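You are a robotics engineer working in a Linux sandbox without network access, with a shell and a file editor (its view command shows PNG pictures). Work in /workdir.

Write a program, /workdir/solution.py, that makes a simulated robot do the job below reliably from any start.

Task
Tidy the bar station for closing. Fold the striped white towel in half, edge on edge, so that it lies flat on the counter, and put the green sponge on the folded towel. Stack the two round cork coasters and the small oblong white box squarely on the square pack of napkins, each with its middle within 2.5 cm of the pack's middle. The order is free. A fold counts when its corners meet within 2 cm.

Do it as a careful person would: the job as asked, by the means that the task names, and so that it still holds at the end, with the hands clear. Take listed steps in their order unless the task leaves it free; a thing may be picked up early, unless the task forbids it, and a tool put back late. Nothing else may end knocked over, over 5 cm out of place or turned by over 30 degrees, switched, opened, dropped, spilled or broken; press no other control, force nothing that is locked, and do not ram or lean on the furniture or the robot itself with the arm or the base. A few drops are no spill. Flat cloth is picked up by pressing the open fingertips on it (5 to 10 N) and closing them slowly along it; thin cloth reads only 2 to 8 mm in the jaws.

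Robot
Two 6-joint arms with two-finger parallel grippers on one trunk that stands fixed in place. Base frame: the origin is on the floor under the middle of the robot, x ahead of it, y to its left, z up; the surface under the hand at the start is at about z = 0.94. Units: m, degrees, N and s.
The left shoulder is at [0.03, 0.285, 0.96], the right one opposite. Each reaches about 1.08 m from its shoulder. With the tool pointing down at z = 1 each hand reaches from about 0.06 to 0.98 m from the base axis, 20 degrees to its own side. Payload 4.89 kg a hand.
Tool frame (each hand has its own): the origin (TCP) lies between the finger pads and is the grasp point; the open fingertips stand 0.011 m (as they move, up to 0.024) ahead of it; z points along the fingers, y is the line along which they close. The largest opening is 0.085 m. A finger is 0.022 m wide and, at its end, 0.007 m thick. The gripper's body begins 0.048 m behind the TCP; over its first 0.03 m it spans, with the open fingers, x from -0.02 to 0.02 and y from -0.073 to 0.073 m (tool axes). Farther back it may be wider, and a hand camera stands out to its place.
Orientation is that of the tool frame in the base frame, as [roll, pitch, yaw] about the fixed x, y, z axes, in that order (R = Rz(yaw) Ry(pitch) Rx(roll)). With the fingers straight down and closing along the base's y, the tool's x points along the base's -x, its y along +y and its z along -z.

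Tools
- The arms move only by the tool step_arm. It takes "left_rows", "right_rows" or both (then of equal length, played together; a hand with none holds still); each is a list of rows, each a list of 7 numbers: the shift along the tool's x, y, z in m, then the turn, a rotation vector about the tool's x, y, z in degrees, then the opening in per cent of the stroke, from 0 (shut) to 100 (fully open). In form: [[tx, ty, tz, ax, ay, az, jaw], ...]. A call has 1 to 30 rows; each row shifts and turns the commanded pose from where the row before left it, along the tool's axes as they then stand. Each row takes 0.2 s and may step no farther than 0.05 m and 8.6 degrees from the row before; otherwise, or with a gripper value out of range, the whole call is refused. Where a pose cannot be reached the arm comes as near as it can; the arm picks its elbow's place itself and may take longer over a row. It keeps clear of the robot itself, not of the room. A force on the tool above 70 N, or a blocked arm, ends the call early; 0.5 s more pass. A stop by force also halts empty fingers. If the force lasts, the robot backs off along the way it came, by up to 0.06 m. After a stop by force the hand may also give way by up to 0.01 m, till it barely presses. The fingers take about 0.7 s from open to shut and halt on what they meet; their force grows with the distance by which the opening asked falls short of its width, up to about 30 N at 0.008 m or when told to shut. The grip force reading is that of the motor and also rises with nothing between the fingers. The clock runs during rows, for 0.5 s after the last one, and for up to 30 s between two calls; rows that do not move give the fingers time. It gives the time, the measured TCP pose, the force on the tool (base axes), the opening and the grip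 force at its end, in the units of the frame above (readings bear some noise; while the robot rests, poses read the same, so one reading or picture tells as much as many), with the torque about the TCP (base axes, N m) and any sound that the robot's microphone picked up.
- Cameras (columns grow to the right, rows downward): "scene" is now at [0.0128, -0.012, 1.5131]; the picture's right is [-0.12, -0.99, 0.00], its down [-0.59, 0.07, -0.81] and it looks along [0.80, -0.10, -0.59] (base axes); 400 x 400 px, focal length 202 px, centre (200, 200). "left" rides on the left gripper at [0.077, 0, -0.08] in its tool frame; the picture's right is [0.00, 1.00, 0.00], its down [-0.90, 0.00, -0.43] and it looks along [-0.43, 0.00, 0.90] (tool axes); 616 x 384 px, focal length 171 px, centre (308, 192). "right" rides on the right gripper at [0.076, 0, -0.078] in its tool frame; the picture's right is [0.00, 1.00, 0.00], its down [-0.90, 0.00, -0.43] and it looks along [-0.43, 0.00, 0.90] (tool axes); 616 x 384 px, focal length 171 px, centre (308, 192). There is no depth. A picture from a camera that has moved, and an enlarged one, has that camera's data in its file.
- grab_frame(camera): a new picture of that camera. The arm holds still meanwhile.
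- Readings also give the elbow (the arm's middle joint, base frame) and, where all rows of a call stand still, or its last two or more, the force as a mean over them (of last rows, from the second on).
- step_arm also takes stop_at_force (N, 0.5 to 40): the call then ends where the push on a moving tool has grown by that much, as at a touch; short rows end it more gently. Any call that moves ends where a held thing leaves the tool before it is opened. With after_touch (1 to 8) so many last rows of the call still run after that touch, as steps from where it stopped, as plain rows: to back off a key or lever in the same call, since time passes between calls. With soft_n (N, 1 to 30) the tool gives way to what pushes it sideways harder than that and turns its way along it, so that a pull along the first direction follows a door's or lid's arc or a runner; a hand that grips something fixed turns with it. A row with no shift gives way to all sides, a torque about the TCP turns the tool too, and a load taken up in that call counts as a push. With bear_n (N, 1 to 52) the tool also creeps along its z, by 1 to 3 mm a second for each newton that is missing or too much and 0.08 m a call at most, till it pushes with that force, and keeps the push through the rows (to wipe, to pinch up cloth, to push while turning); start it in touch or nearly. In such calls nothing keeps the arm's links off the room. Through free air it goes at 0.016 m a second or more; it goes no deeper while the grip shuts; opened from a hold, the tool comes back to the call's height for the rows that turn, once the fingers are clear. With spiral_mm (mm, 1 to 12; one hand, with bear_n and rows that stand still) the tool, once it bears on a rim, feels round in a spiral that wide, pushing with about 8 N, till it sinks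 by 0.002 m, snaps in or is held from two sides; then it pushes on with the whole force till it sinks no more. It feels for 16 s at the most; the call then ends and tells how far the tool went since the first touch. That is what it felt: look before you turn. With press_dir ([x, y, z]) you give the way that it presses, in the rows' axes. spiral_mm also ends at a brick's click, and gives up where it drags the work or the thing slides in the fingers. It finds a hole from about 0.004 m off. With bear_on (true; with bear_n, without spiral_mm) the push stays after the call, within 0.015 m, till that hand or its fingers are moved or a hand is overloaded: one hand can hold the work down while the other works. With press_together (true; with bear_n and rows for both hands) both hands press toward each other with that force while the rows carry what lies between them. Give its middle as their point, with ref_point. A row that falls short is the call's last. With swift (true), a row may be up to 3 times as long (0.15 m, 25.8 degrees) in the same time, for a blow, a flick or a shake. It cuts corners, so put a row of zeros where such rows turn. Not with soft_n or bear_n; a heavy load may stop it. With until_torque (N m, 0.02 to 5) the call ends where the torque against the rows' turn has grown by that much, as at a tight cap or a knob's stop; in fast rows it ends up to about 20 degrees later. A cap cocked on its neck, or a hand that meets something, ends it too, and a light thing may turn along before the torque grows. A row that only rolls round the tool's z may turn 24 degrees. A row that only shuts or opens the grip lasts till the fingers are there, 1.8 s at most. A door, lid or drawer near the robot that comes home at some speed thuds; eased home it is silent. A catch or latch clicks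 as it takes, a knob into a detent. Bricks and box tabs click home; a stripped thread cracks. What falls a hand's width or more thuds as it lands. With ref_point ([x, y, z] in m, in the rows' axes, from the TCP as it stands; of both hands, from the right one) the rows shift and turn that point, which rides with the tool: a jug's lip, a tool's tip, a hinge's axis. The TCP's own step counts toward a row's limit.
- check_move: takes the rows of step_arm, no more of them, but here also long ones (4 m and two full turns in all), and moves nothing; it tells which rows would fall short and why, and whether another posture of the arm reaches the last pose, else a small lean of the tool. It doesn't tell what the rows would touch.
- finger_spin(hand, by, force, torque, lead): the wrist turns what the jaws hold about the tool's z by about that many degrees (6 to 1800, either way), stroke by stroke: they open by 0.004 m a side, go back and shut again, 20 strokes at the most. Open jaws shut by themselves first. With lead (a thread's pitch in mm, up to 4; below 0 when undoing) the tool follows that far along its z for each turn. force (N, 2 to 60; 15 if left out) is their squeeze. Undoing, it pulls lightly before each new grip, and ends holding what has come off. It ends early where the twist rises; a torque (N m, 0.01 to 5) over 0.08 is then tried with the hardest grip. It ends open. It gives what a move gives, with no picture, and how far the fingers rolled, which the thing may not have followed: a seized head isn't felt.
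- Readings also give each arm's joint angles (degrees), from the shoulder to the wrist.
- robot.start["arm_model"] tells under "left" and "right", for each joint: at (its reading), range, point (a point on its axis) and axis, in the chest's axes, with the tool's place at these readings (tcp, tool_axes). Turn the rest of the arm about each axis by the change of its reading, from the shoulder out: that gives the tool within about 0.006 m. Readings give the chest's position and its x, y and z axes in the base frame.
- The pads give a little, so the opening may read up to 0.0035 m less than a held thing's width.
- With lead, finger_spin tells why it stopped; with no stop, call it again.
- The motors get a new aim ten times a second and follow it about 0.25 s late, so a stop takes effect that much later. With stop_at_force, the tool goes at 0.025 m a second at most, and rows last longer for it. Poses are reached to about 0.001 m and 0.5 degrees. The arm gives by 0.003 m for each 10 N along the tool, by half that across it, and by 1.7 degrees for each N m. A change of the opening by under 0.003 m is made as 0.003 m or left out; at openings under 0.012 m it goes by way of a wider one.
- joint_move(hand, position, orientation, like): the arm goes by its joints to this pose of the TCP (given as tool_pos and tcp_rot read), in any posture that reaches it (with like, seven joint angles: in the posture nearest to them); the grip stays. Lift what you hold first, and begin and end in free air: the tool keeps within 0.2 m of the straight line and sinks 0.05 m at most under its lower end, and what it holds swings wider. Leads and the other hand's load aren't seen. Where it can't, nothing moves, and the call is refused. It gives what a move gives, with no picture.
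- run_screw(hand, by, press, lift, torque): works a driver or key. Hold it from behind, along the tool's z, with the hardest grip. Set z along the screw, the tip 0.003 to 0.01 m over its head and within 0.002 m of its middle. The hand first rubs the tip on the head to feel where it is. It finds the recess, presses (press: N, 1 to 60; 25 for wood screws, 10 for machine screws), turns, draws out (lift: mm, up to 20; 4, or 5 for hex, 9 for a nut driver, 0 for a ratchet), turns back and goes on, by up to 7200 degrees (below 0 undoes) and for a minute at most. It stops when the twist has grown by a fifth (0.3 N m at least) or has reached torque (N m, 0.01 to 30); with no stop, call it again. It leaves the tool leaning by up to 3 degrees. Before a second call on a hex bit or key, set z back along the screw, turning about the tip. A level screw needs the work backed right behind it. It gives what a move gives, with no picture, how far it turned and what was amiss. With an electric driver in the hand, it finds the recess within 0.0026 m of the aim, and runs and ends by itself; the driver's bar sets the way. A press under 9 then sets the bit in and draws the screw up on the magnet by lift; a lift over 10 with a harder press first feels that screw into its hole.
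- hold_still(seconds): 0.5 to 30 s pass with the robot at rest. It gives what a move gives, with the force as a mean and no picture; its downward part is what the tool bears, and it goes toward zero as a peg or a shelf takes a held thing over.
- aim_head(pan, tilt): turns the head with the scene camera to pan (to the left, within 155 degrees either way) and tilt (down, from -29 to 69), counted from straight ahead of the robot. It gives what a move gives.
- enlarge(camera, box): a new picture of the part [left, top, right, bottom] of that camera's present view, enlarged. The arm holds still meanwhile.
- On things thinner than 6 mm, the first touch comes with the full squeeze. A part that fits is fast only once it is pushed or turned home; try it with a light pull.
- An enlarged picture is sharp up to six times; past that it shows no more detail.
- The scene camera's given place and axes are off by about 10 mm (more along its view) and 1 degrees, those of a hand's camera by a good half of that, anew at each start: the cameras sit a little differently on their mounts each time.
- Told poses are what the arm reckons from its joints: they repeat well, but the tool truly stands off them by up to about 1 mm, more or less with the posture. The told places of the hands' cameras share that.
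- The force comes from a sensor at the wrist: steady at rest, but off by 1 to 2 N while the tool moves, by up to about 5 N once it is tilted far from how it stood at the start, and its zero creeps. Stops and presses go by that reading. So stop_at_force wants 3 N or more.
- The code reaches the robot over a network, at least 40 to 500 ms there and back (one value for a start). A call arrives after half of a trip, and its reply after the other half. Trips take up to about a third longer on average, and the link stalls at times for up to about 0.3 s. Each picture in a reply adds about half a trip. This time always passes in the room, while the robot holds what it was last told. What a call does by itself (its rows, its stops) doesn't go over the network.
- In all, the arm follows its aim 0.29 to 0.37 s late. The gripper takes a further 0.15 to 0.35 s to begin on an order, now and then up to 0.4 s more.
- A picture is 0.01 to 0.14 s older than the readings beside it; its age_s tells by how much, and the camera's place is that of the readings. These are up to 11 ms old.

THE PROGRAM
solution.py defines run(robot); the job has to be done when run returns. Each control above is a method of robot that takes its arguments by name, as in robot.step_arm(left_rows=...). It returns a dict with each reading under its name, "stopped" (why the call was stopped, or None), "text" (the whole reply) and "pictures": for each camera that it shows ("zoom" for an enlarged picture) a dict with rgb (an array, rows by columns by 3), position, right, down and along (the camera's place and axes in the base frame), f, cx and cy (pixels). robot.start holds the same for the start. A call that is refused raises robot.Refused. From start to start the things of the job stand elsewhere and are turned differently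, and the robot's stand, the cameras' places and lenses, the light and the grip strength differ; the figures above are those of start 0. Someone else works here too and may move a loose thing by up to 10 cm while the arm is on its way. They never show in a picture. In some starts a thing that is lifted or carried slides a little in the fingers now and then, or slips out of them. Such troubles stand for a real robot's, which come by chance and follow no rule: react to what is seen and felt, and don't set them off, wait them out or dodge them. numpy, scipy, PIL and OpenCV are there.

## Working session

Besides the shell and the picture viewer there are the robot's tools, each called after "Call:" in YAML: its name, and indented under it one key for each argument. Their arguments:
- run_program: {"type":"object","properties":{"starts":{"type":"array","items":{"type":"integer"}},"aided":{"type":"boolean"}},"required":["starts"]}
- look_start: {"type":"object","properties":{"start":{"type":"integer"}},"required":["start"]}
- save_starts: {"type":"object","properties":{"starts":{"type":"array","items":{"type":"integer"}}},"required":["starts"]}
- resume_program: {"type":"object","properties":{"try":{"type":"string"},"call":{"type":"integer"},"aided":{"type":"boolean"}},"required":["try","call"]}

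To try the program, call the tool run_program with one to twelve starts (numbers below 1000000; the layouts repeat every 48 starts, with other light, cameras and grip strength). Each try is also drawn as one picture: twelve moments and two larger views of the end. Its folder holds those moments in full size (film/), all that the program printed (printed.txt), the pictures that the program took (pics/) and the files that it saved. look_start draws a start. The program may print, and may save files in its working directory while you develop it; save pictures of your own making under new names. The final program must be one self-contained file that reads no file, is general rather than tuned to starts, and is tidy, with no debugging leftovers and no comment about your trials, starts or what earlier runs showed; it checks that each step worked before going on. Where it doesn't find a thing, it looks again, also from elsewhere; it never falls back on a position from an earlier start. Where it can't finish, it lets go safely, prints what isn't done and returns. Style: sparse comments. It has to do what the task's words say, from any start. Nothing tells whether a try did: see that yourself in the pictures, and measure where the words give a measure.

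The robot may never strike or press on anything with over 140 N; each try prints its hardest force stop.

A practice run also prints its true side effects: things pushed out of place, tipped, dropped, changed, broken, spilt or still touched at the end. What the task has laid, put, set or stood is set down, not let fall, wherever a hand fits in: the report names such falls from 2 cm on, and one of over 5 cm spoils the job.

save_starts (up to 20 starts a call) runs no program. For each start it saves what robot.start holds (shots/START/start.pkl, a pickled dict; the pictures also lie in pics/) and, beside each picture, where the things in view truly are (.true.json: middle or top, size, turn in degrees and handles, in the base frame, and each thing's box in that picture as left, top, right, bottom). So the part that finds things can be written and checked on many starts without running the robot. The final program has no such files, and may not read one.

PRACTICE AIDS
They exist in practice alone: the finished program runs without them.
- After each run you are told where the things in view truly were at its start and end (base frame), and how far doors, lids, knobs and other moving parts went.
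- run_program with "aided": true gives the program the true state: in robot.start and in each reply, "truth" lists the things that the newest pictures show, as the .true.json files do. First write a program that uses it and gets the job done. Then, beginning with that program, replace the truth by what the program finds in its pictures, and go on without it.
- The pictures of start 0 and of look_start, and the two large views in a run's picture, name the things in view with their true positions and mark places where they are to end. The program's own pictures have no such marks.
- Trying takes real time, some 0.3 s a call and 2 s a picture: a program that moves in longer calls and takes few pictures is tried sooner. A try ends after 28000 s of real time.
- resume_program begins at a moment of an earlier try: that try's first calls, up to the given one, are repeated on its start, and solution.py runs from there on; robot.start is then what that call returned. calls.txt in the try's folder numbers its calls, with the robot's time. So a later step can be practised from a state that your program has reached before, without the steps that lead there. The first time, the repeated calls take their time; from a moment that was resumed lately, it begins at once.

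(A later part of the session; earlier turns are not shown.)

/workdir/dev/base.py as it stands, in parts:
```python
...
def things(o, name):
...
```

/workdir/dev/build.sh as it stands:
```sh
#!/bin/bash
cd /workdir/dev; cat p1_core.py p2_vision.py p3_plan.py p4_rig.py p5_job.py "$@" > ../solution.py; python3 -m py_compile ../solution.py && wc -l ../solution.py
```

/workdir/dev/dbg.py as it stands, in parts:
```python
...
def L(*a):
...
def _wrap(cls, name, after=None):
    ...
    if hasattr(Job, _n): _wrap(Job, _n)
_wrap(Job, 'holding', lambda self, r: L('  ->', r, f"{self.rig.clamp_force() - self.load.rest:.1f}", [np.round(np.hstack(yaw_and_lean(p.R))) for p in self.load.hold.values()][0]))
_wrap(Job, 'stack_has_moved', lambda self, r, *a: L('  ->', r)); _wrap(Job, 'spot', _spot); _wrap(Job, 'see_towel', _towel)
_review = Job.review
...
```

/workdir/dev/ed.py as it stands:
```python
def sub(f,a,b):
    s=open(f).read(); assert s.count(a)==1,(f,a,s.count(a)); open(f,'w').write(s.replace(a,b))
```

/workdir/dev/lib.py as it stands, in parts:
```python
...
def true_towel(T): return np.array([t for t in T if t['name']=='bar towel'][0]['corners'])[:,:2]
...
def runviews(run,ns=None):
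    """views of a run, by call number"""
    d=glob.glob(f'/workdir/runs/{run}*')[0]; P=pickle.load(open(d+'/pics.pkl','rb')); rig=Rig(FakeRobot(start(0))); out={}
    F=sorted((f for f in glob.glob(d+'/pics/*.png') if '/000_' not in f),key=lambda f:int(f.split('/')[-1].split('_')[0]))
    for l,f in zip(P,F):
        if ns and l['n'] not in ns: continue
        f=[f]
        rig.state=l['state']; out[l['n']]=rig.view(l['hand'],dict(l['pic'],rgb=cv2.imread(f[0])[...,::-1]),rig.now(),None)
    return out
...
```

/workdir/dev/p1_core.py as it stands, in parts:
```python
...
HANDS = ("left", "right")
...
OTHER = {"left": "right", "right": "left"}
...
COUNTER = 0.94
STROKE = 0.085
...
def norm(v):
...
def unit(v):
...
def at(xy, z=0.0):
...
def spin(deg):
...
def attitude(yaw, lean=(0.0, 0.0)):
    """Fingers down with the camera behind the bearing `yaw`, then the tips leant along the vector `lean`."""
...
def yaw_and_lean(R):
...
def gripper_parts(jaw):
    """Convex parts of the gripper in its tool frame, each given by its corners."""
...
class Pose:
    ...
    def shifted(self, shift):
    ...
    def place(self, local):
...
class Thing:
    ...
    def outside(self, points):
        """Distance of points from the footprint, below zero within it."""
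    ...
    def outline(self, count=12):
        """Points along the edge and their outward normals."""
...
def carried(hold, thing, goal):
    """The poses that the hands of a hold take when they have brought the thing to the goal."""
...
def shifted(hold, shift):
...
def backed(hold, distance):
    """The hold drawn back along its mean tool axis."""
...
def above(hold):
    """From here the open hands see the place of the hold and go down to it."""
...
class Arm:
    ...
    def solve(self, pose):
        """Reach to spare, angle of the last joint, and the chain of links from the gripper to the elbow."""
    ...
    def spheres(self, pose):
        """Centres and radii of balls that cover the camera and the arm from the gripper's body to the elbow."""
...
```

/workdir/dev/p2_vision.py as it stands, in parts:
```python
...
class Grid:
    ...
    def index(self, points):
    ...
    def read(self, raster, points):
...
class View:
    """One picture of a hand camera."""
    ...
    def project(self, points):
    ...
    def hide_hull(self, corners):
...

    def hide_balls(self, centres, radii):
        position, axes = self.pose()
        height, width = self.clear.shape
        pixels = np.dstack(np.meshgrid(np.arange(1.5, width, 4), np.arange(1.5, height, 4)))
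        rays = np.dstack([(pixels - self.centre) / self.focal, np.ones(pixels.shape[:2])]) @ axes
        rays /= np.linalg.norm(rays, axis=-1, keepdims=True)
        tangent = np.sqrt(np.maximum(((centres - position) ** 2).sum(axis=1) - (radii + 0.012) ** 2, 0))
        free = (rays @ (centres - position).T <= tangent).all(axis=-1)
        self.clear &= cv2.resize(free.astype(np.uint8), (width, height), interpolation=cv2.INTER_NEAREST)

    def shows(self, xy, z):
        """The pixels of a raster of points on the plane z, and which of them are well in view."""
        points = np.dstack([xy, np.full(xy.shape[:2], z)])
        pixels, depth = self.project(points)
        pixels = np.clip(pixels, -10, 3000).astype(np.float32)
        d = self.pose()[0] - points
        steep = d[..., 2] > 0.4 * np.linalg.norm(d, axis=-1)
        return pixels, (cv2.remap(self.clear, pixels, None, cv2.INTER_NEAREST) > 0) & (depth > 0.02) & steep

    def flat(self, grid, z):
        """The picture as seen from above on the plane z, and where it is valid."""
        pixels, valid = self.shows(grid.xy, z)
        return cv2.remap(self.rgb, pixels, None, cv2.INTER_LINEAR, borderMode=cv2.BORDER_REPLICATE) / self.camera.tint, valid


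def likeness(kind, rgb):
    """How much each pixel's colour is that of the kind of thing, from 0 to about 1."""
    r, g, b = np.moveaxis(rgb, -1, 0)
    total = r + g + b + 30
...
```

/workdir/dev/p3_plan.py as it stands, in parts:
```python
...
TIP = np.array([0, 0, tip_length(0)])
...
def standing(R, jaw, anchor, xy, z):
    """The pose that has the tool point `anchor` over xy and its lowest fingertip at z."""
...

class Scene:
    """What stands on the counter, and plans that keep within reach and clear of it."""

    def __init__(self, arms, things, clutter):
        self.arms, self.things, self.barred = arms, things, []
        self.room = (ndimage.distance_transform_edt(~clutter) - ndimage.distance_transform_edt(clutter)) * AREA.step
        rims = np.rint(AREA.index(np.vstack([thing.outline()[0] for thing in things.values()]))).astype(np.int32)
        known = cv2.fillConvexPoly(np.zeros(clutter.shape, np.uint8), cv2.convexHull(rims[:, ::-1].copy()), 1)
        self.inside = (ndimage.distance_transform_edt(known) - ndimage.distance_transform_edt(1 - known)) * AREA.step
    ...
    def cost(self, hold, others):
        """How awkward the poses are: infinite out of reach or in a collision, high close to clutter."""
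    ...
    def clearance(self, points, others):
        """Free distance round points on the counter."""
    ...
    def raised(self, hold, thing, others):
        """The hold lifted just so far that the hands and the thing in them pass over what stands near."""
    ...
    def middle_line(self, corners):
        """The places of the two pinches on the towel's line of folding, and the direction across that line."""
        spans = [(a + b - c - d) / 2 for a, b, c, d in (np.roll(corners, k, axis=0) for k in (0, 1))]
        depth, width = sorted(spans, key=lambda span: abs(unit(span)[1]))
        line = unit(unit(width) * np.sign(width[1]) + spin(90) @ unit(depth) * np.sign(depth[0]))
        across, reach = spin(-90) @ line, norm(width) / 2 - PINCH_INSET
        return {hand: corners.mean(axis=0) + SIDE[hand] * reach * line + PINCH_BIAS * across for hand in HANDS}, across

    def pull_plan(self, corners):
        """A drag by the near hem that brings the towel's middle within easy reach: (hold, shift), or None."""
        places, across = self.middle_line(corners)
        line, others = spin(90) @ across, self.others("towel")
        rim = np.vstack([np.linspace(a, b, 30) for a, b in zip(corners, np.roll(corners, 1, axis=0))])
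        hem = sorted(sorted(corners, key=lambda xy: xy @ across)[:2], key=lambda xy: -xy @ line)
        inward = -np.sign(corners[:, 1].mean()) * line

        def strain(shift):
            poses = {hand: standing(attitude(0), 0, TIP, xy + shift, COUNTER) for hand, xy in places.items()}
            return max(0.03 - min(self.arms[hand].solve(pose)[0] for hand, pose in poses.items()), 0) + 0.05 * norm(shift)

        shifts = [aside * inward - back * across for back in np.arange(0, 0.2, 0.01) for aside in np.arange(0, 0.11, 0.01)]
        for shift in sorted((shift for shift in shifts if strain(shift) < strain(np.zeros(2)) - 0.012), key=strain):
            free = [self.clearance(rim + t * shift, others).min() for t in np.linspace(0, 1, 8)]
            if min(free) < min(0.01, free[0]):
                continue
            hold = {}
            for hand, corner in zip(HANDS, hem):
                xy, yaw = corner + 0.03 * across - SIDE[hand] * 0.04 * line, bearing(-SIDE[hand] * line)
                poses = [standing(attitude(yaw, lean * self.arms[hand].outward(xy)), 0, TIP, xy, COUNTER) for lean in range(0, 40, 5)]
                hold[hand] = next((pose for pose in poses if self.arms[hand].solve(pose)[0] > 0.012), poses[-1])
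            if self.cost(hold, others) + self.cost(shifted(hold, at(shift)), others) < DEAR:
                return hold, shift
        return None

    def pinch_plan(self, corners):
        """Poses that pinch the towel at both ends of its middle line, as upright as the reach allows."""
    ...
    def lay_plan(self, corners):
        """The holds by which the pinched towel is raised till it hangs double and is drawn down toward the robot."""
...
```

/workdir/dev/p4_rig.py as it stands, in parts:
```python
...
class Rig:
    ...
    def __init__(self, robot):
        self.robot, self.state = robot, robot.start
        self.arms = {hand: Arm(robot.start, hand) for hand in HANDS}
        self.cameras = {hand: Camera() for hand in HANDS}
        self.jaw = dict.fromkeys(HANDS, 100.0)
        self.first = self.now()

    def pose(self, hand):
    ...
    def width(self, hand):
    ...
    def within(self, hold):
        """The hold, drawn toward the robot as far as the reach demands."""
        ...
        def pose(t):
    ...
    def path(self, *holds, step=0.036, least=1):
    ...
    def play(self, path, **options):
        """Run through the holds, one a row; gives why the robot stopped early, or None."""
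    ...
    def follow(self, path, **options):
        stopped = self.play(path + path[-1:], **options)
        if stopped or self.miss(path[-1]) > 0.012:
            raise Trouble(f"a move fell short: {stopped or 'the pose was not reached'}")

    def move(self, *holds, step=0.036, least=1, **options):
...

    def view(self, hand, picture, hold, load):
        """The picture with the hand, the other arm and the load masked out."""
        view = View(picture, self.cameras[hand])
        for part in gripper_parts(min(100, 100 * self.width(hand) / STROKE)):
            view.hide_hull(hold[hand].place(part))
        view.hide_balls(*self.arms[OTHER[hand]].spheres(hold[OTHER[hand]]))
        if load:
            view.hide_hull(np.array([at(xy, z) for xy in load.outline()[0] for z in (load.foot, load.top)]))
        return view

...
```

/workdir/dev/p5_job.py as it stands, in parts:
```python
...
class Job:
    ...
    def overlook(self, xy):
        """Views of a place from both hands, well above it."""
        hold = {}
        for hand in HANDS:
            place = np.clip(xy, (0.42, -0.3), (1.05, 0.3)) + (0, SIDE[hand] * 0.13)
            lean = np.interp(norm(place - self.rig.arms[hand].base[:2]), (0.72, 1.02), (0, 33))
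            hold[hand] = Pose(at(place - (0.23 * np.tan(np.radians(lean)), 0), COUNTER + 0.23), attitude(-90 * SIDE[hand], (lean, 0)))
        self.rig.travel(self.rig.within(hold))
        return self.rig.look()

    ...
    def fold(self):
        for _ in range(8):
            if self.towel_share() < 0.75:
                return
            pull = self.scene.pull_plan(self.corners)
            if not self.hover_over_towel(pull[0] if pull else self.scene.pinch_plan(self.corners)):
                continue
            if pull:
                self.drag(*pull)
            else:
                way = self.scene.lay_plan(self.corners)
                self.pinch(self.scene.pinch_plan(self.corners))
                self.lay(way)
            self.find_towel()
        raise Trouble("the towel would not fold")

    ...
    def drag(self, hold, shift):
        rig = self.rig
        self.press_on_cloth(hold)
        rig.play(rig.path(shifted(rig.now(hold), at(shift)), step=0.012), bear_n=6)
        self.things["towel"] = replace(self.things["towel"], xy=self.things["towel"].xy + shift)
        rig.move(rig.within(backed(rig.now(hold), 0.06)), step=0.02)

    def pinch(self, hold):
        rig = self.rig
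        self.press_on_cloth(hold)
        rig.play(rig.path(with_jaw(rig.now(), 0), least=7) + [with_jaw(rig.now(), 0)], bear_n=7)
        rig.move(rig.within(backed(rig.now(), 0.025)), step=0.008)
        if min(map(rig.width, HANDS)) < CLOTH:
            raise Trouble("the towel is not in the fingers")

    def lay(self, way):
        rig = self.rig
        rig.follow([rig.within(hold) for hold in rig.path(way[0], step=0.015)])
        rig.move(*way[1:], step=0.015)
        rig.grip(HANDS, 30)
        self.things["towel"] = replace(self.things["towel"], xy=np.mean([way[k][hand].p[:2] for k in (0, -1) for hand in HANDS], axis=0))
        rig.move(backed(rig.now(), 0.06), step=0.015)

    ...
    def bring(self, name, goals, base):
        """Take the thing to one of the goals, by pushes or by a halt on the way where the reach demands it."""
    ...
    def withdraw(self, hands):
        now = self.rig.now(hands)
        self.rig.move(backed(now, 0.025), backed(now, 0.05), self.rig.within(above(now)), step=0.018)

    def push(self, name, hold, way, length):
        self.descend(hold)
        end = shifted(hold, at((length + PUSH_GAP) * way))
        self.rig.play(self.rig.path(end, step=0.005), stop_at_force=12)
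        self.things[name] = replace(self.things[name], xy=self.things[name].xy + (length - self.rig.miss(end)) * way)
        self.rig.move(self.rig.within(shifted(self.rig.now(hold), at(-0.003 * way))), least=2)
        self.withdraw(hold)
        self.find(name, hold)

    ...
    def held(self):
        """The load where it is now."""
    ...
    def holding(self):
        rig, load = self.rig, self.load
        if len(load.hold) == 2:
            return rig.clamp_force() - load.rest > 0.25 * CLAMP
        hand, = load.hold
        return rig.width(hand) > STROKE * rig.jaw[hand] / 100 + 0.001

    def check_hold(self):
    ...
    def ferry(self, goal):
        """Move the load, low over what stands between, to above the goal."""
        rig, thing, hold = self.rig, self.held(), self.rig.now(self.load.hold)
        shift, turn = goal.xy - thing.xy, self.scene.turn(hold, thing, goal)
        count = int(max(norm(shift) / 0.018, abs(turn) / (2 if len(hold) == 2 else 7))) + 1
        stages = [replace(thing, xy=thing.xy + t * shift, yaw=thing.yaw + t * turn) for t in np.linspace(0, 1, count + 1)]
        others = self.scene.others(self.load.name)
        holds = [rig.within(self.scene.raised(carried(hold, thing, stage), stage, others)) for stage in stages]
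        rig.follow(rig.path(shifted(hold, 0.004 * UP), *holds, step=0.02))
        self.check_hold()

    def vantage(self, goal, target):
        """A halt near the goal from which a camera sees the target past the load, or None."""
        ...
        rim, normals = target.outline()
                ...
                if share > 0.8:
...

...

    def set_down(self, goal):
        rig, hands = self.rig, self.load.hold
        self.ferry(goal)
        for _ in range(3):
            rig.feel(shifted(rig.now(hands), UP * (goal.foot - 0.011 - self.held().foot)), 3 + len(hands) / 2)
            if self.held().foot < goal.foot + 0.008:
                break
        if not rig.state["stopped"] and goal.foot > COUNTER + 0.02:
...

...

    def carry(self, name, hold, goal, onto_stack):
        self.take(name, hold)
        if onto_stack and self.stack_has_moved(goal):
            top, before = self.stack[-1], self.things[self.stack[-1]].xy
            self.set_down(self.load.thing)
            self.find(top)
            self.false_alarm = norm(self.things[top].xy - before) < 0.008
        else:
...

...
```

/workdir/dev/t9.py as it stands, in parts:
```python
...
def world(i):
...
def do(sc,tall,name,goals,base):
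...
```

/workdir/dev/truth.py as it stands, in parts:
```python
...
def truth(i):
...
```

```bash
cd /workdir/dev; sed -n 44,56p ../runs/026_start10/log.txt | cut -c1-200;  sed -n 106,116p ../runs/026_start10/log.txt | cut -c1-200; sed -n 125,150p ../runs/026_start10/log.txt | grep -v refine| cut -c1-200; echo; sed -n 82,100p ../runs/026_start30/log.txt | grep -v refine | cut -c1-200; for s in 41 43; do echo "== $s"; grep -n -B7 -A1 -E "TROUBLE in (take|ferry)" ../runs/026_start$s/log.txt | grep -v refine | cut -c1-200; done; echo; grep -A12 -m2 "^stack_has" ../runs/026_start14/log.txt | grep -E "refine|->"
```

```text
  TROUBLE in pinch a move fell short: the pose was not reached
  TROUBLE in fold a move fell short: the pose was not reached
let_go
  #37 t=66 1s n=11 l[0.891,0.095,1.032] F[0.7,0.6,-1.2] w41.2 g0 r[0.892,-0.167,1.024] F[-0.7,0.2,0.1] w37.1 g0 
fold
  #38 t=68 1s n=5 l[0.86,0.105,1.089] F[0.5,0.2,-1.] w85.3 g0 r[0.859,-0.179,1.087] F[-0.2,0.5,0.1] w85.3 g0 
see_towel
  -> corners [[0.754,0.106],[0.75,-0.196],[1.034,-0.202],[1.038,0.098]] [0.313,0.293] [[0.752, 0.108, 0.941], [0.749, -0.194, 0.941], [1.033, -0.203, 0.941], [1.036, 0.099, 0.943]] 0.943
pinch
  #41 t=72 2s n=8 l[0.897,0.086,0.984] F[0.3,0.6,-0.4] w40.9 g0 r[0.893,-0.176,0.982] F[-0.3,0.,0.9] w37.1 g0 
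  #42 t=74 3s n=6 stop_at_force=4 l[0.898,0.086,0.967] F[0.7,0.3,0.2] w41.2 g0 STOP stopped in row 6 (left hand): the force on the tool changed by as much as was asked; the c
  #43 t=76 5s n=6 stop_at_force=4 r[0.893,-0.176,0.964] F[-0.4,-0.7,1.5] w37.1 g0 STOP stopped in row 6 (right hand): the force on the tool changed by as much as was asked; the 
  #44 t=77 3s n=3 bear_n=7 l[0.897,0.085,0.967] F[1.,1.8,7.] w41.5 g1 r[0.892,-0.176,0.964] F[0.3,-0.6,5.8] w37.1 g0 
     refine coaster [0.843,0.165] r0.012 0.81 n2
     refine coaster [0.842,0.165] r0.004 0.81 n2
  -> True [0.842,0.165] yaw 0 foot 0.940 true [0.843, 0.165, 0.943] tilt 0 err 1.0
take first coaster
  #70 t=140 3s n=5 l[0.765,0.184,1.007] F[-1.8,-1.,3.2] w0.0 g20 r[0.874,0.092,1.007] F[1.,0.5,0.6] w0.0 g19 
  #71 t=144 6s n=13 stop_at_force=4 l[0.783,0.203,0.966] F[-2.4,-1.1,3.] w0.0 g20 r[0.891,0.114,0.967] F[-0.1,0.,0.7] w0.0 g20 
  #72 t=145 1s n=2 stop_at_force=4 l[0.782,0.203,0.964] F[-2.2,-0.1,6.4] w0.0 g20 
  #73 t=146 2s n=2 stop_at_force=4 r[0.891,0.112,0.963] F[-0.3,1.1,3.1] w0.0 g20 
  #74 t=148 3s n=4 l[0.787,0.198,0.964] F[-4.5,1.,7.] w0.0 g20 r[0.885,0.117,0.963] F[1.5,-0.8,3.1] w0.0 g19 
  #75 t=150 4s n=5 bear_n=10 press_together=True l[0.79,0.197,0.964] F[-11.2,5.3,8.4] w0.0 g15 r[0.883,0.118,0.963] F[6.9,-4.9,3.1] w0.0 g15 
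holding
  TROUBLE in bring the first coaster is not in the fingers
  TROUBLE in pile the first coaster is not in the fingers
let_go
holding
  -> False 2.3 [-41.  22.  22.]
release
  #77 t=157 3s n=5 l[0.545,0.098,1.02] F[-1.6,-0.9,2.1] w0.0 g20 r[0.615,-0.028,1.021] F[-0.4,0.5,0.1] w0.0 g20 
  #78 t=160 3s n=10 l[0.522,0.085,1.139] F[-2.1,-0.4,1.5] w84.7 g0 r[0.593,-0.04,1.14] F[-0.2,-0.1,0.1] w84.7 g0 
pile
find pack
  #79 t=162 2s n=11 l[0.687,0.087,1.169] F[-0.4,0.1,0.3] w84.7 g0 r[0.687,-0.173,1.169] F[-0.2,0.,0.] w84.7 g0 
  ** #80 coaster now at [0.589, 0.039, 0.943] tilt 0
spot pack
  -> True [0.687,-0.043] yaw 73 foot 0.940 true [0.688, -0.043, 0.96] tilt 0 err 1.0
bring first coaster
  #82 t=166 2s n=9 l[0.588,0.111,1.089] F[0.5,-0.5,0.6] w84.7 g0 r[0.589,-0.031,1.089] F[0.1,-0.1,1.5] w84.7 g0 
spot first coaster
  -> True [0.589,0.039] yaw 0 foot 0.940 true [0.589, 0.039, 0.943] tilt 0 err 0.5
take first coaster
  #85 t=168 2s n=5 l[0.588,0.11,1.015] F[-0.1,-0.3,0.5] w0.0 g20 r[0.589,-0.032,1.015] F[0.,0.2,1.3] w0.0 g17 
  #86 t=171 4s n=12 stop_at_force=4 l[0.589,0.11,0.968] F[-0.2,-0.1,0.6] w0.0 g20 r[0.588,-0.032,0.969] F[-0.4,-0.3,0.5] w0.0 g17 
  #87 t=173 1s n=2 stop_at_force=4 l[0.588,0.11,0.965] F[0.2,0.,1.2] w0.0 g20 STOP stopped in row 2 (left hand): the force on the tool changed by as much as was asked; the c

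  TROUBLE in pile the fingers met something on their way down
let_go
  #52 t=116 4s n=10 l[0.44,-0.056,1.074] F[0.2,1.3,-1.7] w85.1 g0 r[0.439,-0.197,1.08] F[1.3,0.1,0.2] w85.1 g0 
pile
find pack
  #53 t=120 4s n=17 l[0.735,-0.137,1.169] F[0.,0.8,-0.7] w84.7 g0 r[0.822,-0.397,1.169] F[0.2,0.3,-0.1] w84.7 g0 
  ** #54 coaster now at [0.494, -0.197, 0.943] tilt 0
spot pack
  -> True [0.856,-0.266] yaw 61 foot 0.940 true [0.856, -0.264, 0.96] tilt 0 err 2.5
bring second coaster
  #56 t=125 4s n=17 l[0.468,-0.044,1.076] F[0.1,0.9,-0.9] w84.7 g0 r[0.42,-0.177,1.076] F[1.6,0.6,0.9] w84.7 g0 
spot second coaster
  -> True [0.494,-0.196] yaw 0 foot 0.940 true [0.494, -0.197, 0.943] tilt 0 err 0.8
  #59 t=128 3s n=10 l[0.449,-0.124,1.075] F[0.7,0.7,-0.9] w84.7 g0 r[0.449,-0.267,1.075] F[1.7,0.1,1.1] w84.7 g0 
== 41
51-  -> True 1.6 [-117.   22.   43.]
52-set_down
53-ferry
54-  #39 t=98 26s n=30 l[0.528,0.274,0.991] F[0.8,-0.9,-0.3] w37.4 g7 
55-  #40 t=99 8s n=2 l[0.509,0.273,0.991] F[0.4,-1.5,-1.1] w37.4 g7 
56-holding
57-  -> False -1.1 [-117.   22.   43.]
58:  TROUBLE in ferry the sponge is not in the fingers
59-  TROUBLE in set_down the sponge is not in the fingers
== 43
60-  -> True 1.6 [125.  25. -35.]
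61-set_down
62-ferry
63-  #52 t=129 28s n=30 l[0.578,0.282,0.992] F[-1.3,1.1,1.5] w37.5 g7 
64-  #53 t=130 5s n=2 l[0.561,0.285,0.992] F[-1.6,1.,1.6] w37.5 g7 
65-holding
66-  -> False 0.0 [125.  25. -35.]
67:  TROUBLE in ferry the sponge is not in the fingers
68-  TROUBLE in set_down the sponge is not in the fingers
--
95-  #64 t=151 4s n=12 stop_at_force=4 l[0.635,0.03,0.969] F[0.3,0.1,0.6] w0.0 g21 r[0.612,-0.11,0.968] F[0.6,0.,0.1] w0.0 g22 
96-  #65 t=152 2s n=2 stop_at_force=4 l[0.635,0.031,0.965] F[-0.1,-0.1,1.3] w0.0 g20 STOP stopped in row 2 (left hand): the force on the tool changed by as much as was asked; the c
97-  #66 t=153 1s n=2 stop_at_force=4 r[0.61,-0.11,0.965] F[0.2,1.6,1.2] w0.0 g22 STOP stopped in row 2 (right hand): the force on the tool changed by as much as was asked; the 
98-  #67 t=155 4s n=4 l[0.634,0.023,0.965] F[-0.8,0.2,1.3] w0.0 g20 r[0.612,-0.102,0.965] F[-0.4,-0.9,2.6] w0.0 g22 
99-  #68 t=157 2s n=5 bear_n=10 press_together=True l[0.632,0.01,0.965] F[-0.4,0.,0.1] w0.0 g21 r[0.614,-0.089,0.965] F[-0.5,-1.,1.8] w0.0 g21 
100-holding
101-  -> False 0.4 [-100.    7.   -4.]
102:  TROUBLE in take the first coaster is not in the fingers
103-  TROUBLE in bring the first coaster is not in the fingers

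  -> True 7.4 [-90.   8.  -2.]
     refine pack [0.813,0.125] r0.014 0.42 n1
  -> True
  -> True 9.9 [-90.   8.  -2.]
  -> False
  -> True 6.0 [-90.   8.  -2.]
```

```bash
cd /workdir/dev; cp p5_job.py old/p5_c.py; cp p4_rig.py old/p4_c.py; python3 - <<'E'
from ed import sub
def cut(f,a,b,new=''):
    s=open(f).read(); i=s.index(a); j=s.index(b,i) if b else len(s); open(f,'w').write(s[:i]+new+s[j:])
# rig
sub('p4_rig.py','''        stopped = self.play(path + path[-1:], **options)
''','''        path = [self.within(hold) for hold in path]
        stopped = self.play(path + path[-1:], **options)
''')
cut('p4_rig.py','    def view(self, hand, picture',None,'''    def view(self, hand, picture, load):
        """The picture with the hand, the other arm and the load masked out."""
        view = View(picture, self.cameras[hand])
        for part in gripper_parts(min(100, 100 * self.width(hand) / STROKE)):
            view.hide_hull(self.pose(hand).place(part))
        view.hide_balls(*self.arms[OTHER[hand]].spheres(self.pose(OTHER[hand])))
        if load:
            view.hide_thing(load)
        return view

    def look(self, hands=HANDS, load=None):
        return [self.view(hand, self.robot.grab_frame(camera=hand)["pictures"][hand], load) for hand in hands]
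''')
sub('p4_rig.py',"        self.first = self.now()\n","")
sub('p2_vision.py','''    def hide_balls(self''','''    def hide_thing(self, thing):
        self.hide_hull(np.array([at(xy, z) for xy in thing.outline()[0] for z in (thing.foot, thing.top)]))

    def hide_balls(self''')
cut('p2_vision.py','    def shows(self','        return cv2.remap(self.rgb','''    def flat(self, grid, z):
        """The picture as seen from above on the plane z, and where it is valid."""
        points = np.dstack([grid.xy, np.full(grid.xy.shape[:2], z)])
        pixels, depth = self.project(points)
        pixels = np.clip(pixels, -10, 3000).astype(np.float32)
        d = self.pose()[0] - points
        valid = (cv2.remap(self.clear, pixels, None, cv2.INTER_NEAREST) > 0) & (depth > 0.02)
        valid &= d[..., 2] > 0.4 * np.linalg.norm(d, axis=-1)
''')
s=open('lib.py').read().replace(",rig.now(),None)",",None)"); open('lib.py','w').write(s)
# job
cut('p5_job.py','    def vantage(self','    def set_down(self')
sub('p5_job.py',"        hand, = load.hold\n        return rig.width(hand) > STROKE * rig.jaw[hand] / 100 + 0.001\n",'        hand, = load.hold\n        return rig.state[hand + "_grasp_force"] > 2.5\n')
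sub('p5_job.py',"        rig, hands = self.rig, self.load.hold\n        self.ferry(goal)\n","        rig, hands = self.rig, self.load.hold\n")
sub('p5_job.py','''        if onto_stack and self.stack_has_moved(goal):
            top, before = self.stack[-1], self.things[self.stack[-1]].xy
            self.set_down(self.load.thing)
''','''        self.ferry(goal)
        if onto_stack and self.stack_has_moved():
            top, before = self.stack[-1], self.things[self.stack[-1]].xy
            self.put_back()
''')
sub('p5_job.py','''    def carry(self, name''','''    def put_back(self):
        self.ferry(self.load.thing)
        self.set_down(self.load.thing)

    def stack_has_moved(self):
        self.rig.look(HANDS, self.held())
        return False

    def carry(self, name''')
sub('p5_job.py',"                self.set_down(self.load.thing)\n","                self.put_back()\n")
sub('p5_job.py',"        rig.move(rig.within(backed(rig.now(hold), 0.06)), step=0.02)","        rig.move(backed(rig.now(hold), 0.06), step=0.02)")
sub('p5_job.py',"rig.move(rig.within(backed(rig.now(), 0.025)), step=0.008)","rig.move(backed(rig.now(), 0.025), step=0.008)")
sub('p5_job.py','''        rig.follow([rig.within(hold) for hold in rig.path(way[0], step=0.015)])
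''','''        rig.move(way[0], step=0.015)
''')
sub('p5_job.py',"self.rig.within(above(now))","above(now)")
sub('p5_job.py',"self.rig.move(self.rig.within(shifted(self.rig.now(hold), at(-0.003 * way))), least=2)","self.rig.move(shifted(self.rig.now(hold), at(-0.003 * way)), least=2)")
sub('p5_job.py',"[rig.within(self.scene.raised(carried(hold, thing, stage), stage, others)) for stage in stages]","[self.scene.raised(carried(hold, thing, stage), stage, others) for stage in stages]")
sub('p5_job.py','''            pull = self.scene.pull_plan(self.corners)
''','''            if hindrance := self.scene.hindrance(self.corners):
                self.bring(*hindrance, ())
            pull = self.scene.pull_plan(self.corners)
''')
# plan
sub('p3_plan.py',"line = unit(unit(width) * np.sign(width[1]) + spin(90) @ unit(depth) * np.sign(depth[0]))","line = unit(unit(width) * np.sign(width[1]) + 4 * spin(90) @ unit(depth) * np.sign(depth[0]))")
cut('p3_plan.py','    def pull_plan(self','            hold = {}\n            for hand, corner','''    def strain(self, corners):
        """How far the towel's middle lies beyond the easy reach of upright fingers."""
        poses = {hand: standing(attitude(0), 0, TIP, xy, COUNTER) for hand, xy in self.middle_line(corners)[0].items()}
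        return max(0.03 - min(self.arms[hand].solve(pose)[0] for hand, pose in poses.items()), 0)

    def pulls(self, corners, others):
        """The shifts that ease the strain and keep the towel clear of the others, best first."""
        across, now = self.middle_line(corners)[1], self.strain(corners)
        inward = -np.sign(corners[:, 1].mean()) * spin(90) @ across
        shifts = [aside * inward - back * across for back in np.arange(0, 0.2, 0.01) for aside in np.arange(0, 0.15, 0.01)]
        scored = [(self.strain(corners + shift) + 0.05 * norm(shift), shift) for shift in shifts if now > 0.012]
        for strain, shift in sorted(scored, key=lambda option: option[0]):
            if strain > now - 0.012:
                break
            free = self.clearance(swept(corners, shift), others).min(axis=1)
            if free.min() >= min(0.01, free[0]):
                yield shift

    def hindrance(self, corners):
        """A loose thing that keeps the towel from being drawn within reach, and goals for it out of the way, or None."""
        free, best = (next(self.pulls(corners, others), np.zeros(2)) for others in (self.others("towel"), [self.things["pack"]]))
        if self.strain(corners + free) < max(self.strain(corners + best) + 0.006, 0.018):
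            return None
        track = swept(corners, best).reshape(-1, 2)
        name = min((name for name in self.things if name not in ("towel", "pack")), key=lambda n: self.things[n].outside(track).min())
        thing = self.things[name]
        spots = [xy for xy in self.spots(name) if np.linalg.norm(track - xy, axis=1).min() > thing.radius + 0.03]
        return name, [(2 * norm(xy - thing.xy), replace(thing, xy=xy)) for xy in spots[:12]]

    def pull_plan(self, corners):
        """A drag by the near hem that brings the towel's middle within easy reach: (hold, shift), or None."""
        across = self.middle_line(corners)[1]
        line, others = spin(90) @ across, self.others("towel")
        hem = sorted(sorted(corners, key=lambda xy: xy @ across)[:2], key=lambda xy: -xy @ line)
        for shift in self.pulls(corners, others):
''')
sub('p3_plan.py','''class Scene:''','''def swept(corners, shift):
    """Points on the edge of a quadrangle at some stages of a shift."""
    rim = np.vstack([np.linspace(a, b, 30) for a, b in zip(corners, np.roll(corners, 1, axis=0))])
    return rim + np.linspace(0, 1, 8)[:, None, None] * shift


class Scene:''')
sub('dbg.py',"_wrap(Job, 'stack_has_moved', lambda self, r, *a: L('  ->', r));","_wrap(Job, 'stack_has_moved', lambda self, r, *a: (L('  ->', r), _PICS[-1].update(load=self.held().__dict__, top=self.things[self.stack[-1]].__dict__)));")
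sub('dbg.py',"_wrap(Job, 'holding'","_wrap(Job, 'carry', lambda self, r, name, *a: _PICS[-1].update(after={k: dict(t.__dict__) for k, t in self.things.items()}, name=name, stack=list(self.stack)))\n_wrap(Job, 'holding'")
E
cat > t13.py <<'E'
from t9 import *
for i in (map(int,sys.argv[1:]) if sys.argv[1:] else range(48)):
    sc,tall=world(i); t0=time.time(); K=true_towel(truth(i)); o=''
    for _ in range(3):
        h=sc.hindrance(K)
        if not h: break
        o+=f'move {h[0]} {len(h[1])} '+do(sc,tall,*h,[])+f' to {sc.things[h[0]].xy} '
    for _ in range(3):
      p=sc.pull_plan(K)
      if p:
        o+=f'pull {p[1]} '+' '.join(f'{norm(yaw_and_lean(q.R)[1]):.0f}' for q in p[0].values()); K=K+p[1]; sc.things['towel']=replace(sc.things['towel'],xy=K.mean(0))
    h=sc.pinch_plan(K); w=sc.lay_plan(K)
    print(i,K.mean(0),o,'pinch',[f'{yaw_and_lean(q.R)[0]:.0f}/{norm(yaw_and_lean(q.R)[1]):.0f} s{sc.arms[k].solve(q)[0]*100:.1f}' for k,q in h.items()],f"lay lean {norm(yaw_and_lean(w[0]['left'].R)[1]):.0f} ahead {(w[0]['left'].place(TIP)[0]+w[0]['right'].place(TIP)[0])/2-K.mean(0)[0]:.3f} cost {sc.cost(w[0],sc.others('towel')):.1f} {sc.cost(w[-1],sc.others('towel')):.1f} {time.time()-t0:.1f}s")
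E
python3 t13.py 0 10 23 24 25 34 39 44 45
```

```text
0 [ 0.8325 -0.0657] pull [-0.1185  0.0628] 5 0 pinch ['-91/0 s3.3', '89/0 s8.3'] lay lean 22 ahead 0.071 cost 0.3 0.1 0.3s
10 [0.8941 0.0029] move coaster 0 12 0.9 l-80/21 to [0.66 0.15] pull [-0.0569  0.1314] 5 0 pinch ['-91/10 s1.6', '89/5 s1.4'] lay lean 22 ahead 0.036 cost 0.3 0.2 1.2s
23 [ 0.7218 -0.016 ]  pinch ['-46/0 s21.0', '134/0 s7.3'] lay lean 22 ahead 0.052 cost 0.2 0.2 0.1s
24 [ 0.8326 -0.0652] move sponge 12 0.2 r22/0 to [ 0.6  -0.06] pull [-0.1184  0.063 ] 5 0 pinch ['-91/0 s3.3', '89/0 s8.3'] lay lean 22 ahead 0.071 cost 0.3 0.1 0.6s
25 [ 0.801  -0.1249] move sponge 12 0.2 r35/0 to [0.69 0.12] pull [-0.15    0.0036] 5 0 pinch ['-91/0 s3.4', '89/0 s12.6'] lay lean 22 ahead 0.071 cost 0.3 0.1 0.6s
34 [ 0.801  -0.1249] pull [-0.15    0.0036] 5 0 pinch ['-91/0 s3.4', '89/0 s12.6'] lay lean 22 ahead 0.071 cost 0.3 0.1 0.3s
39 [ 0.822  -0.0854] pull [-0.129   0.0431] 5 0 pinch ['-91/0 s3.4', '89/0 s9.8'] lay lean 22 ahead 0.071 cost 0.2 0.1 0.3s
44 [ 0.8325 -0.0657] pull [-0.1185  0.0628] 5 0 pinch ['-91/0 s3.3', '89/0 s8.3'] lay lean 22 ahead 0.071 cost 0.3 0.1 0.3s
45 [0.549  0.2283]  pinch ['-91/0 s36.6', '89/0 s16.9'] lay lean 22 ahead 0.071 cost 0.1 0.1 0.1s
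```

```bash
cd /workdir/dev; ls; wc -l p*.py; cat build.sh; cat p1_core.py
```

```text
base.py
build.sh
cal0.pkl
cal10.pkl
cal16.pkl
cal23.pkl
cal25.pkl
cal3.pkl
cal30.pkl
cal33.pkl
cal36.pkl
cal46.pkl
cal5.pkl
cal8.pkl
dbg.py
e1.py
e2.py
e3.py
e4.py
e5.py
e6.py
ed.py
holds.pkl
kin.py
lib.py
mont.py
old
others.py
others2.py
p1_core.py
p1_old.txt
p2_old.txt
p2_vision.py
p3_plan.py
p4_rig.py
p5_job.py
rep.py
t1.py
t10.py
t11.py
t12.py
t13.py
t14.py
t15.py
t16.py
t17.py
t18.py
t2.py
t3.py
t4.py
t5.py
t6.py
t7.py
t8.py
t9.py
towelcases.pkl
truth.py
x1.py
x2.py
x3.py
x4.py
x5.py
x6.py
x_base.py
  227 p1_core.py
  270 p2_vision.py
  328 p3_plan.py
  135 p4_rig.py
  453 p5_job.py
 1413 total
#!/bin/bash
cd /workdir/dev; cat p1_core.py p2_vision.py p3_plan.py p4_rig.py p5_job.py "$@" > ../solution.py; python3 -m py_compile ../solution.py && wc -l ../solution.py
"""Close the bar station: fold the towel, put the sponge on it, stack coasters and box on the napkins."""
import heapq
import itertools
from contextlib import suppress
from dataclasses import dataclass, replace

import cv2
import numpy as np
from scipy import ndimage, optimize
from scipy.spatial.transform import Rotation

HANDS = ("left", "right")
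SIDE = {"left": 1, "right": -1}
OTHER = {"left": "right", "right": "left"}
UP = np.array([0.0, 0.0, 1.0])
COUNTER = 0.94
STROKE = 0.085
SIZE = {"coaster": (0.1, 0.1, 0.006), "pack": (0.085, 0.085, 0.04), "box": (0.1, 0.06, 0.03), "sponge": (0.09, 0.06, 0.031)}


class Trouble(Exception):
    """A step did not go as planned."""


# ---------------------------------------------------------------- geometry

def norm(v):
    return float(np.sqrt(np.dot(v, v)))


def unit(v):
    return np.asarray(v, float) / max(norm(v), 1e-9)


def heading(deg):
    return np.array([np.cos(np.radians(deg)), np.sin(np.radians(deg))])


def bearing(v):
    return float(np.degrees(np.arctan2(v[1], v[0])))


def wrap(deg, period=360):
    return (deg + period / 2) % period - period / 2


def at(xy, z=0.0):
    return np.array([xy[0], xy[1], z], float)


def spin(deg):
    c, s = heading(deg)
    return np.array([[c, -s], [s, c]])


def rotation(vector_deg):
    return cv2.Rodrigues(np.radians(np.asarray(vector_deg, float)))[0]


def rotation_vector(R):
    return Rotation.from_matrix(R).as_rotvec(degrees=True)


def attitude(yaw, lean=(0.0, 0.0)):
    """Fingers down with the camera behind the bearing `yaw`, then the tips leant along the vector `lean`."""
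    c, s = heading(yaw)
    return rotation([lean[1], -lean[0], 0]) @ np.array([[-c, -s, 0], [-s, c, 0], [0, 0, -1]])


def yaw_and_lean(R):
    lean = unit(R[:2, 2]) * np.degrees(np.arccos(np.clip(-R[2, 2], -1, 1)))
    return bearing(rotation([-lean[1], lean[0], 0]) @ -R[:, 0]), lean


def tip_length(jaw):
    return float(np.interp(jaw, [0, 25, 50, 75, 100], [0.0237, 0.0242, 0.0221, 0.0182, 0.011]))


def cuboid(xs, ys, zs):
    return np.array(list(itertools.product(xs, ys, zs)))


def finger_edges(jaw, depths=(0,)):
    """Points on the fingers' edges in the tool frame, at these depths behind the tips."""
    half, tip = STROKE * jaw / 200, tip_length(jaw)
    return np.array([(x, side * y, tip - d) for d in depths for x in (-0.011, 0.011) for side in (-1, 1)
                     for y in (half, half + 0.005 + 0.1 * d)])


def gripper_parts(jaw):
    """Convex parts of the gripper in its tool frame, each given by its corners."""
    half, tip = STROKE * jaw / 200, tip_length(jaw)
    parts = [cuboid((-0.03, 0.03), (-0.04, 0.04), (-0.056, -0.075))]
    for s in (-1, 1):
        knuckle = cuboid((-0.016, 0.016), (s * half, s * (half + 0.025)), (tip - 0.045,))
        parts.append(np.vstack([cuboid((-0.011, 0.011), (s * half, s * (half + 0.007)), (tip,)), knuckle]))
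        parts.append(np.vstack([knuckle, cuboid((-0.02, 0.02), (s * 0.01, s * (0.063 + half / 4)), (-0.06, -0.078))]))
    return parts


@dataclass
class Pose:
    p: np.ndarray
    R: np.ndarray
    jaw: float = 100.0

    def shifted(self, shift):
        return replace(self, p=self.p + shift)

    def back(self, distance):
        return self.shifted(-distance * self.R[:, 2])

    def place(self, local):
        return self.p + local @ self.R.T

    @property
    def lowest(self):
        return self.place(finger_edges(self.jaw))[:, 2].min()


@dataclass
class Thing:
    kind: str
    xy: np.ndarray
    yaw: float = 0.0
    foot: float = COUNTER
    size: tuple = None

    def __post_init__(self):
        self.size = self.size or SIZE[self.kind]
        self.top = self.foot + self.size[2]
        self.half = np.array(self.size[:2]) / 2
        self.radius = self.half[0] if self.kind == "coaster" else norm(self.half)

    def outside(self, points):
        """Distance of points from the footprint, below zero within it."""
        local = (np.asarray(points)[..., :2] - self.xy) @ spin(self.yaw)
        if self.kind == "coaster":
            return np.linalg.norm(local, axis=-1) - self.radius
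        over = np.abs(local) - self.half
        return np.linalg.norm(np.maximum(over, 0), axis=-1) + np.minimum(over.max(axis=-1), 0)

    def outline(self, count=12):
        """Points along the edge and their outward normals."""
        if self.kind == "coaster":
            normals = heading(np.arange(4 * count) * 90 / count).T
            return self.xy + normals * self.radius, normals
        normals = np.repeat([(1.0, 0), (0, 1), (-1, 0), (0, -1)], count, axis=0)
        points = self.half * (normals + np.abs(normals[:, ::-1]) * np.tile(np.linspace(-0.85, 0.85, count), 4)[:, None])
        return self.xy + points @ spin(self.yaw).T, normals @ spin(self.yaw).T


def carried(hold, thing, goal):
    """The poses that the hands of a hold take when they have brought the thing to the goal."""
    turn = rotation(UP * (goal.yaw - thing.yaw))
    return {hand: Pose(at(goal.xy, goal.foot) + turn @ (pose.p - at(thing.xy, thing.foot)), turn @ pose.R, pose.jaw)
            for hand, pose in hold.items()}


def borne(hold, thing, now):
    """Where the thing is when the hands that took it in `hold` stand as in `now`."""
    turn = bearing(sum(now[hand].R @ hold[hand].R[0] for hand in hold))
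    before, after = (np.mean([pose.p for pose in poses.values()], axis=0) for poses in (hold, now))
    place = after + rotation(UP * turn) @ (at(thing.xy, thing.foot) - before)
    return replace(thing, xy=place[:2], yaw=thing.yaw + turn, foot=place[2])


def shifted(hold, shift):
    return {hand: pose.shifted(shift) for hand, pose in hold.items()}


def backed(hold, distance):
    """The hold drawn back along its mean tool axis."""
    return shifted(hold, -distance * unit(sum(pose.R[:, 2] for pose in hold.values())))


def with_jaw(hold, jaw):
    return {hand: replace(pose, jaw=jaw) for hand, pose in hold.items()}


def above(hold):
    """From here the open hands see the place of the hold and go down to it."""
    return with_jaw(shifted(backed(hold, 0.05), 0.075 * UP), 100)


def alike(a, b):
    return a.keys() == b.keys() and all(norm(a[h].p - b[h].p) < 0.03 and norm(rotation_vector(a[h].R.T @ b[h].R)) < 13 for h in a)


class Arm:
    """Closed-form model of one arm with its elbow up."""

    def __init__(self, start, hand):
        model = start["arm_model"][hand]
        points, axes = np.array(model["point"]), np.array(model["axis"])
        self.side = SIDE[hand]
        self.base = points[0] + start["chest position"]
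        self.upper, self.fore = (norm(np.cross(points[b] - points[a], axes[1])) for a, b in ((1, 3), (3, 4)))
        self.offset = abs((points[6] - points[0]) @ axes[1])
        self.neck = abs((points[6] - points[5]) @ axes[5])
        self.tool = abs((model["tcp"] - points[5]) @ axes[6])

    def solve(self, pose):
        """Reach to spare, angle of the last joint, and the chain of links from the gripper to the elbow."""
        R = pose.R
        wrist = pose.p - self.tool * R[:, 2]
        d = wrist - self.base
        azimuth = np.arctan2(d[1], d[0]) + self.side * np.arcsin(min(1, self.offset / norm(d[:2])))
        out = np.array([np.cos(azimuth), np.sin(azimuth), 0])
        neck = unit(out * -R[2, 2] + UP * (R[:, 2] @ out))
        second = wrist - self.neck * neck
        first = second + self.side * self.offset * np.array([-out[1], out[0], 0])
        u, v = (first - self.base) @ out, first[2] - self.base[2]
        span = np.hypot(u, v)
        rise = np.arctan2(v, u) + np.arccos(min(1, (self.upper ** 2 + span ** 2 - self.fore ** 2) / (2 * self.upper * span)))
        elbow = self.base + self.upper * (np.cos(rise) * out + np.sin(rise) * UP)
        roll = np.degrees(np.arctan2(-R[:, 1] @ neck, -R[:, 0] @ neck))
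        return self.upper + self.fore - span, roll, (pose.p - 0.09 * R[:, 2], wrist, second, first, elbow)

    def spheres(self, pose):
        """Centres and radii of balls that cover the camera and the arm from the gripper's body to the elbow."""
        chain = self.solve(pose)[2]
        centres = [a + (b - a) * k / n for a, b, n in zip(chain, chain[1:], (5, 2, 3, 8)) for k in range(n)]
        return np.array([pose.place(np.array([0.075, 0, -0.09]))] + centres), np.repeat([0.028, 0.042, 0.05, 0.055], [1, 5, 2, 11])

    def outward(self, xy):
        return unit(np.asarray(xy)[:2] - self.base[:2])
```

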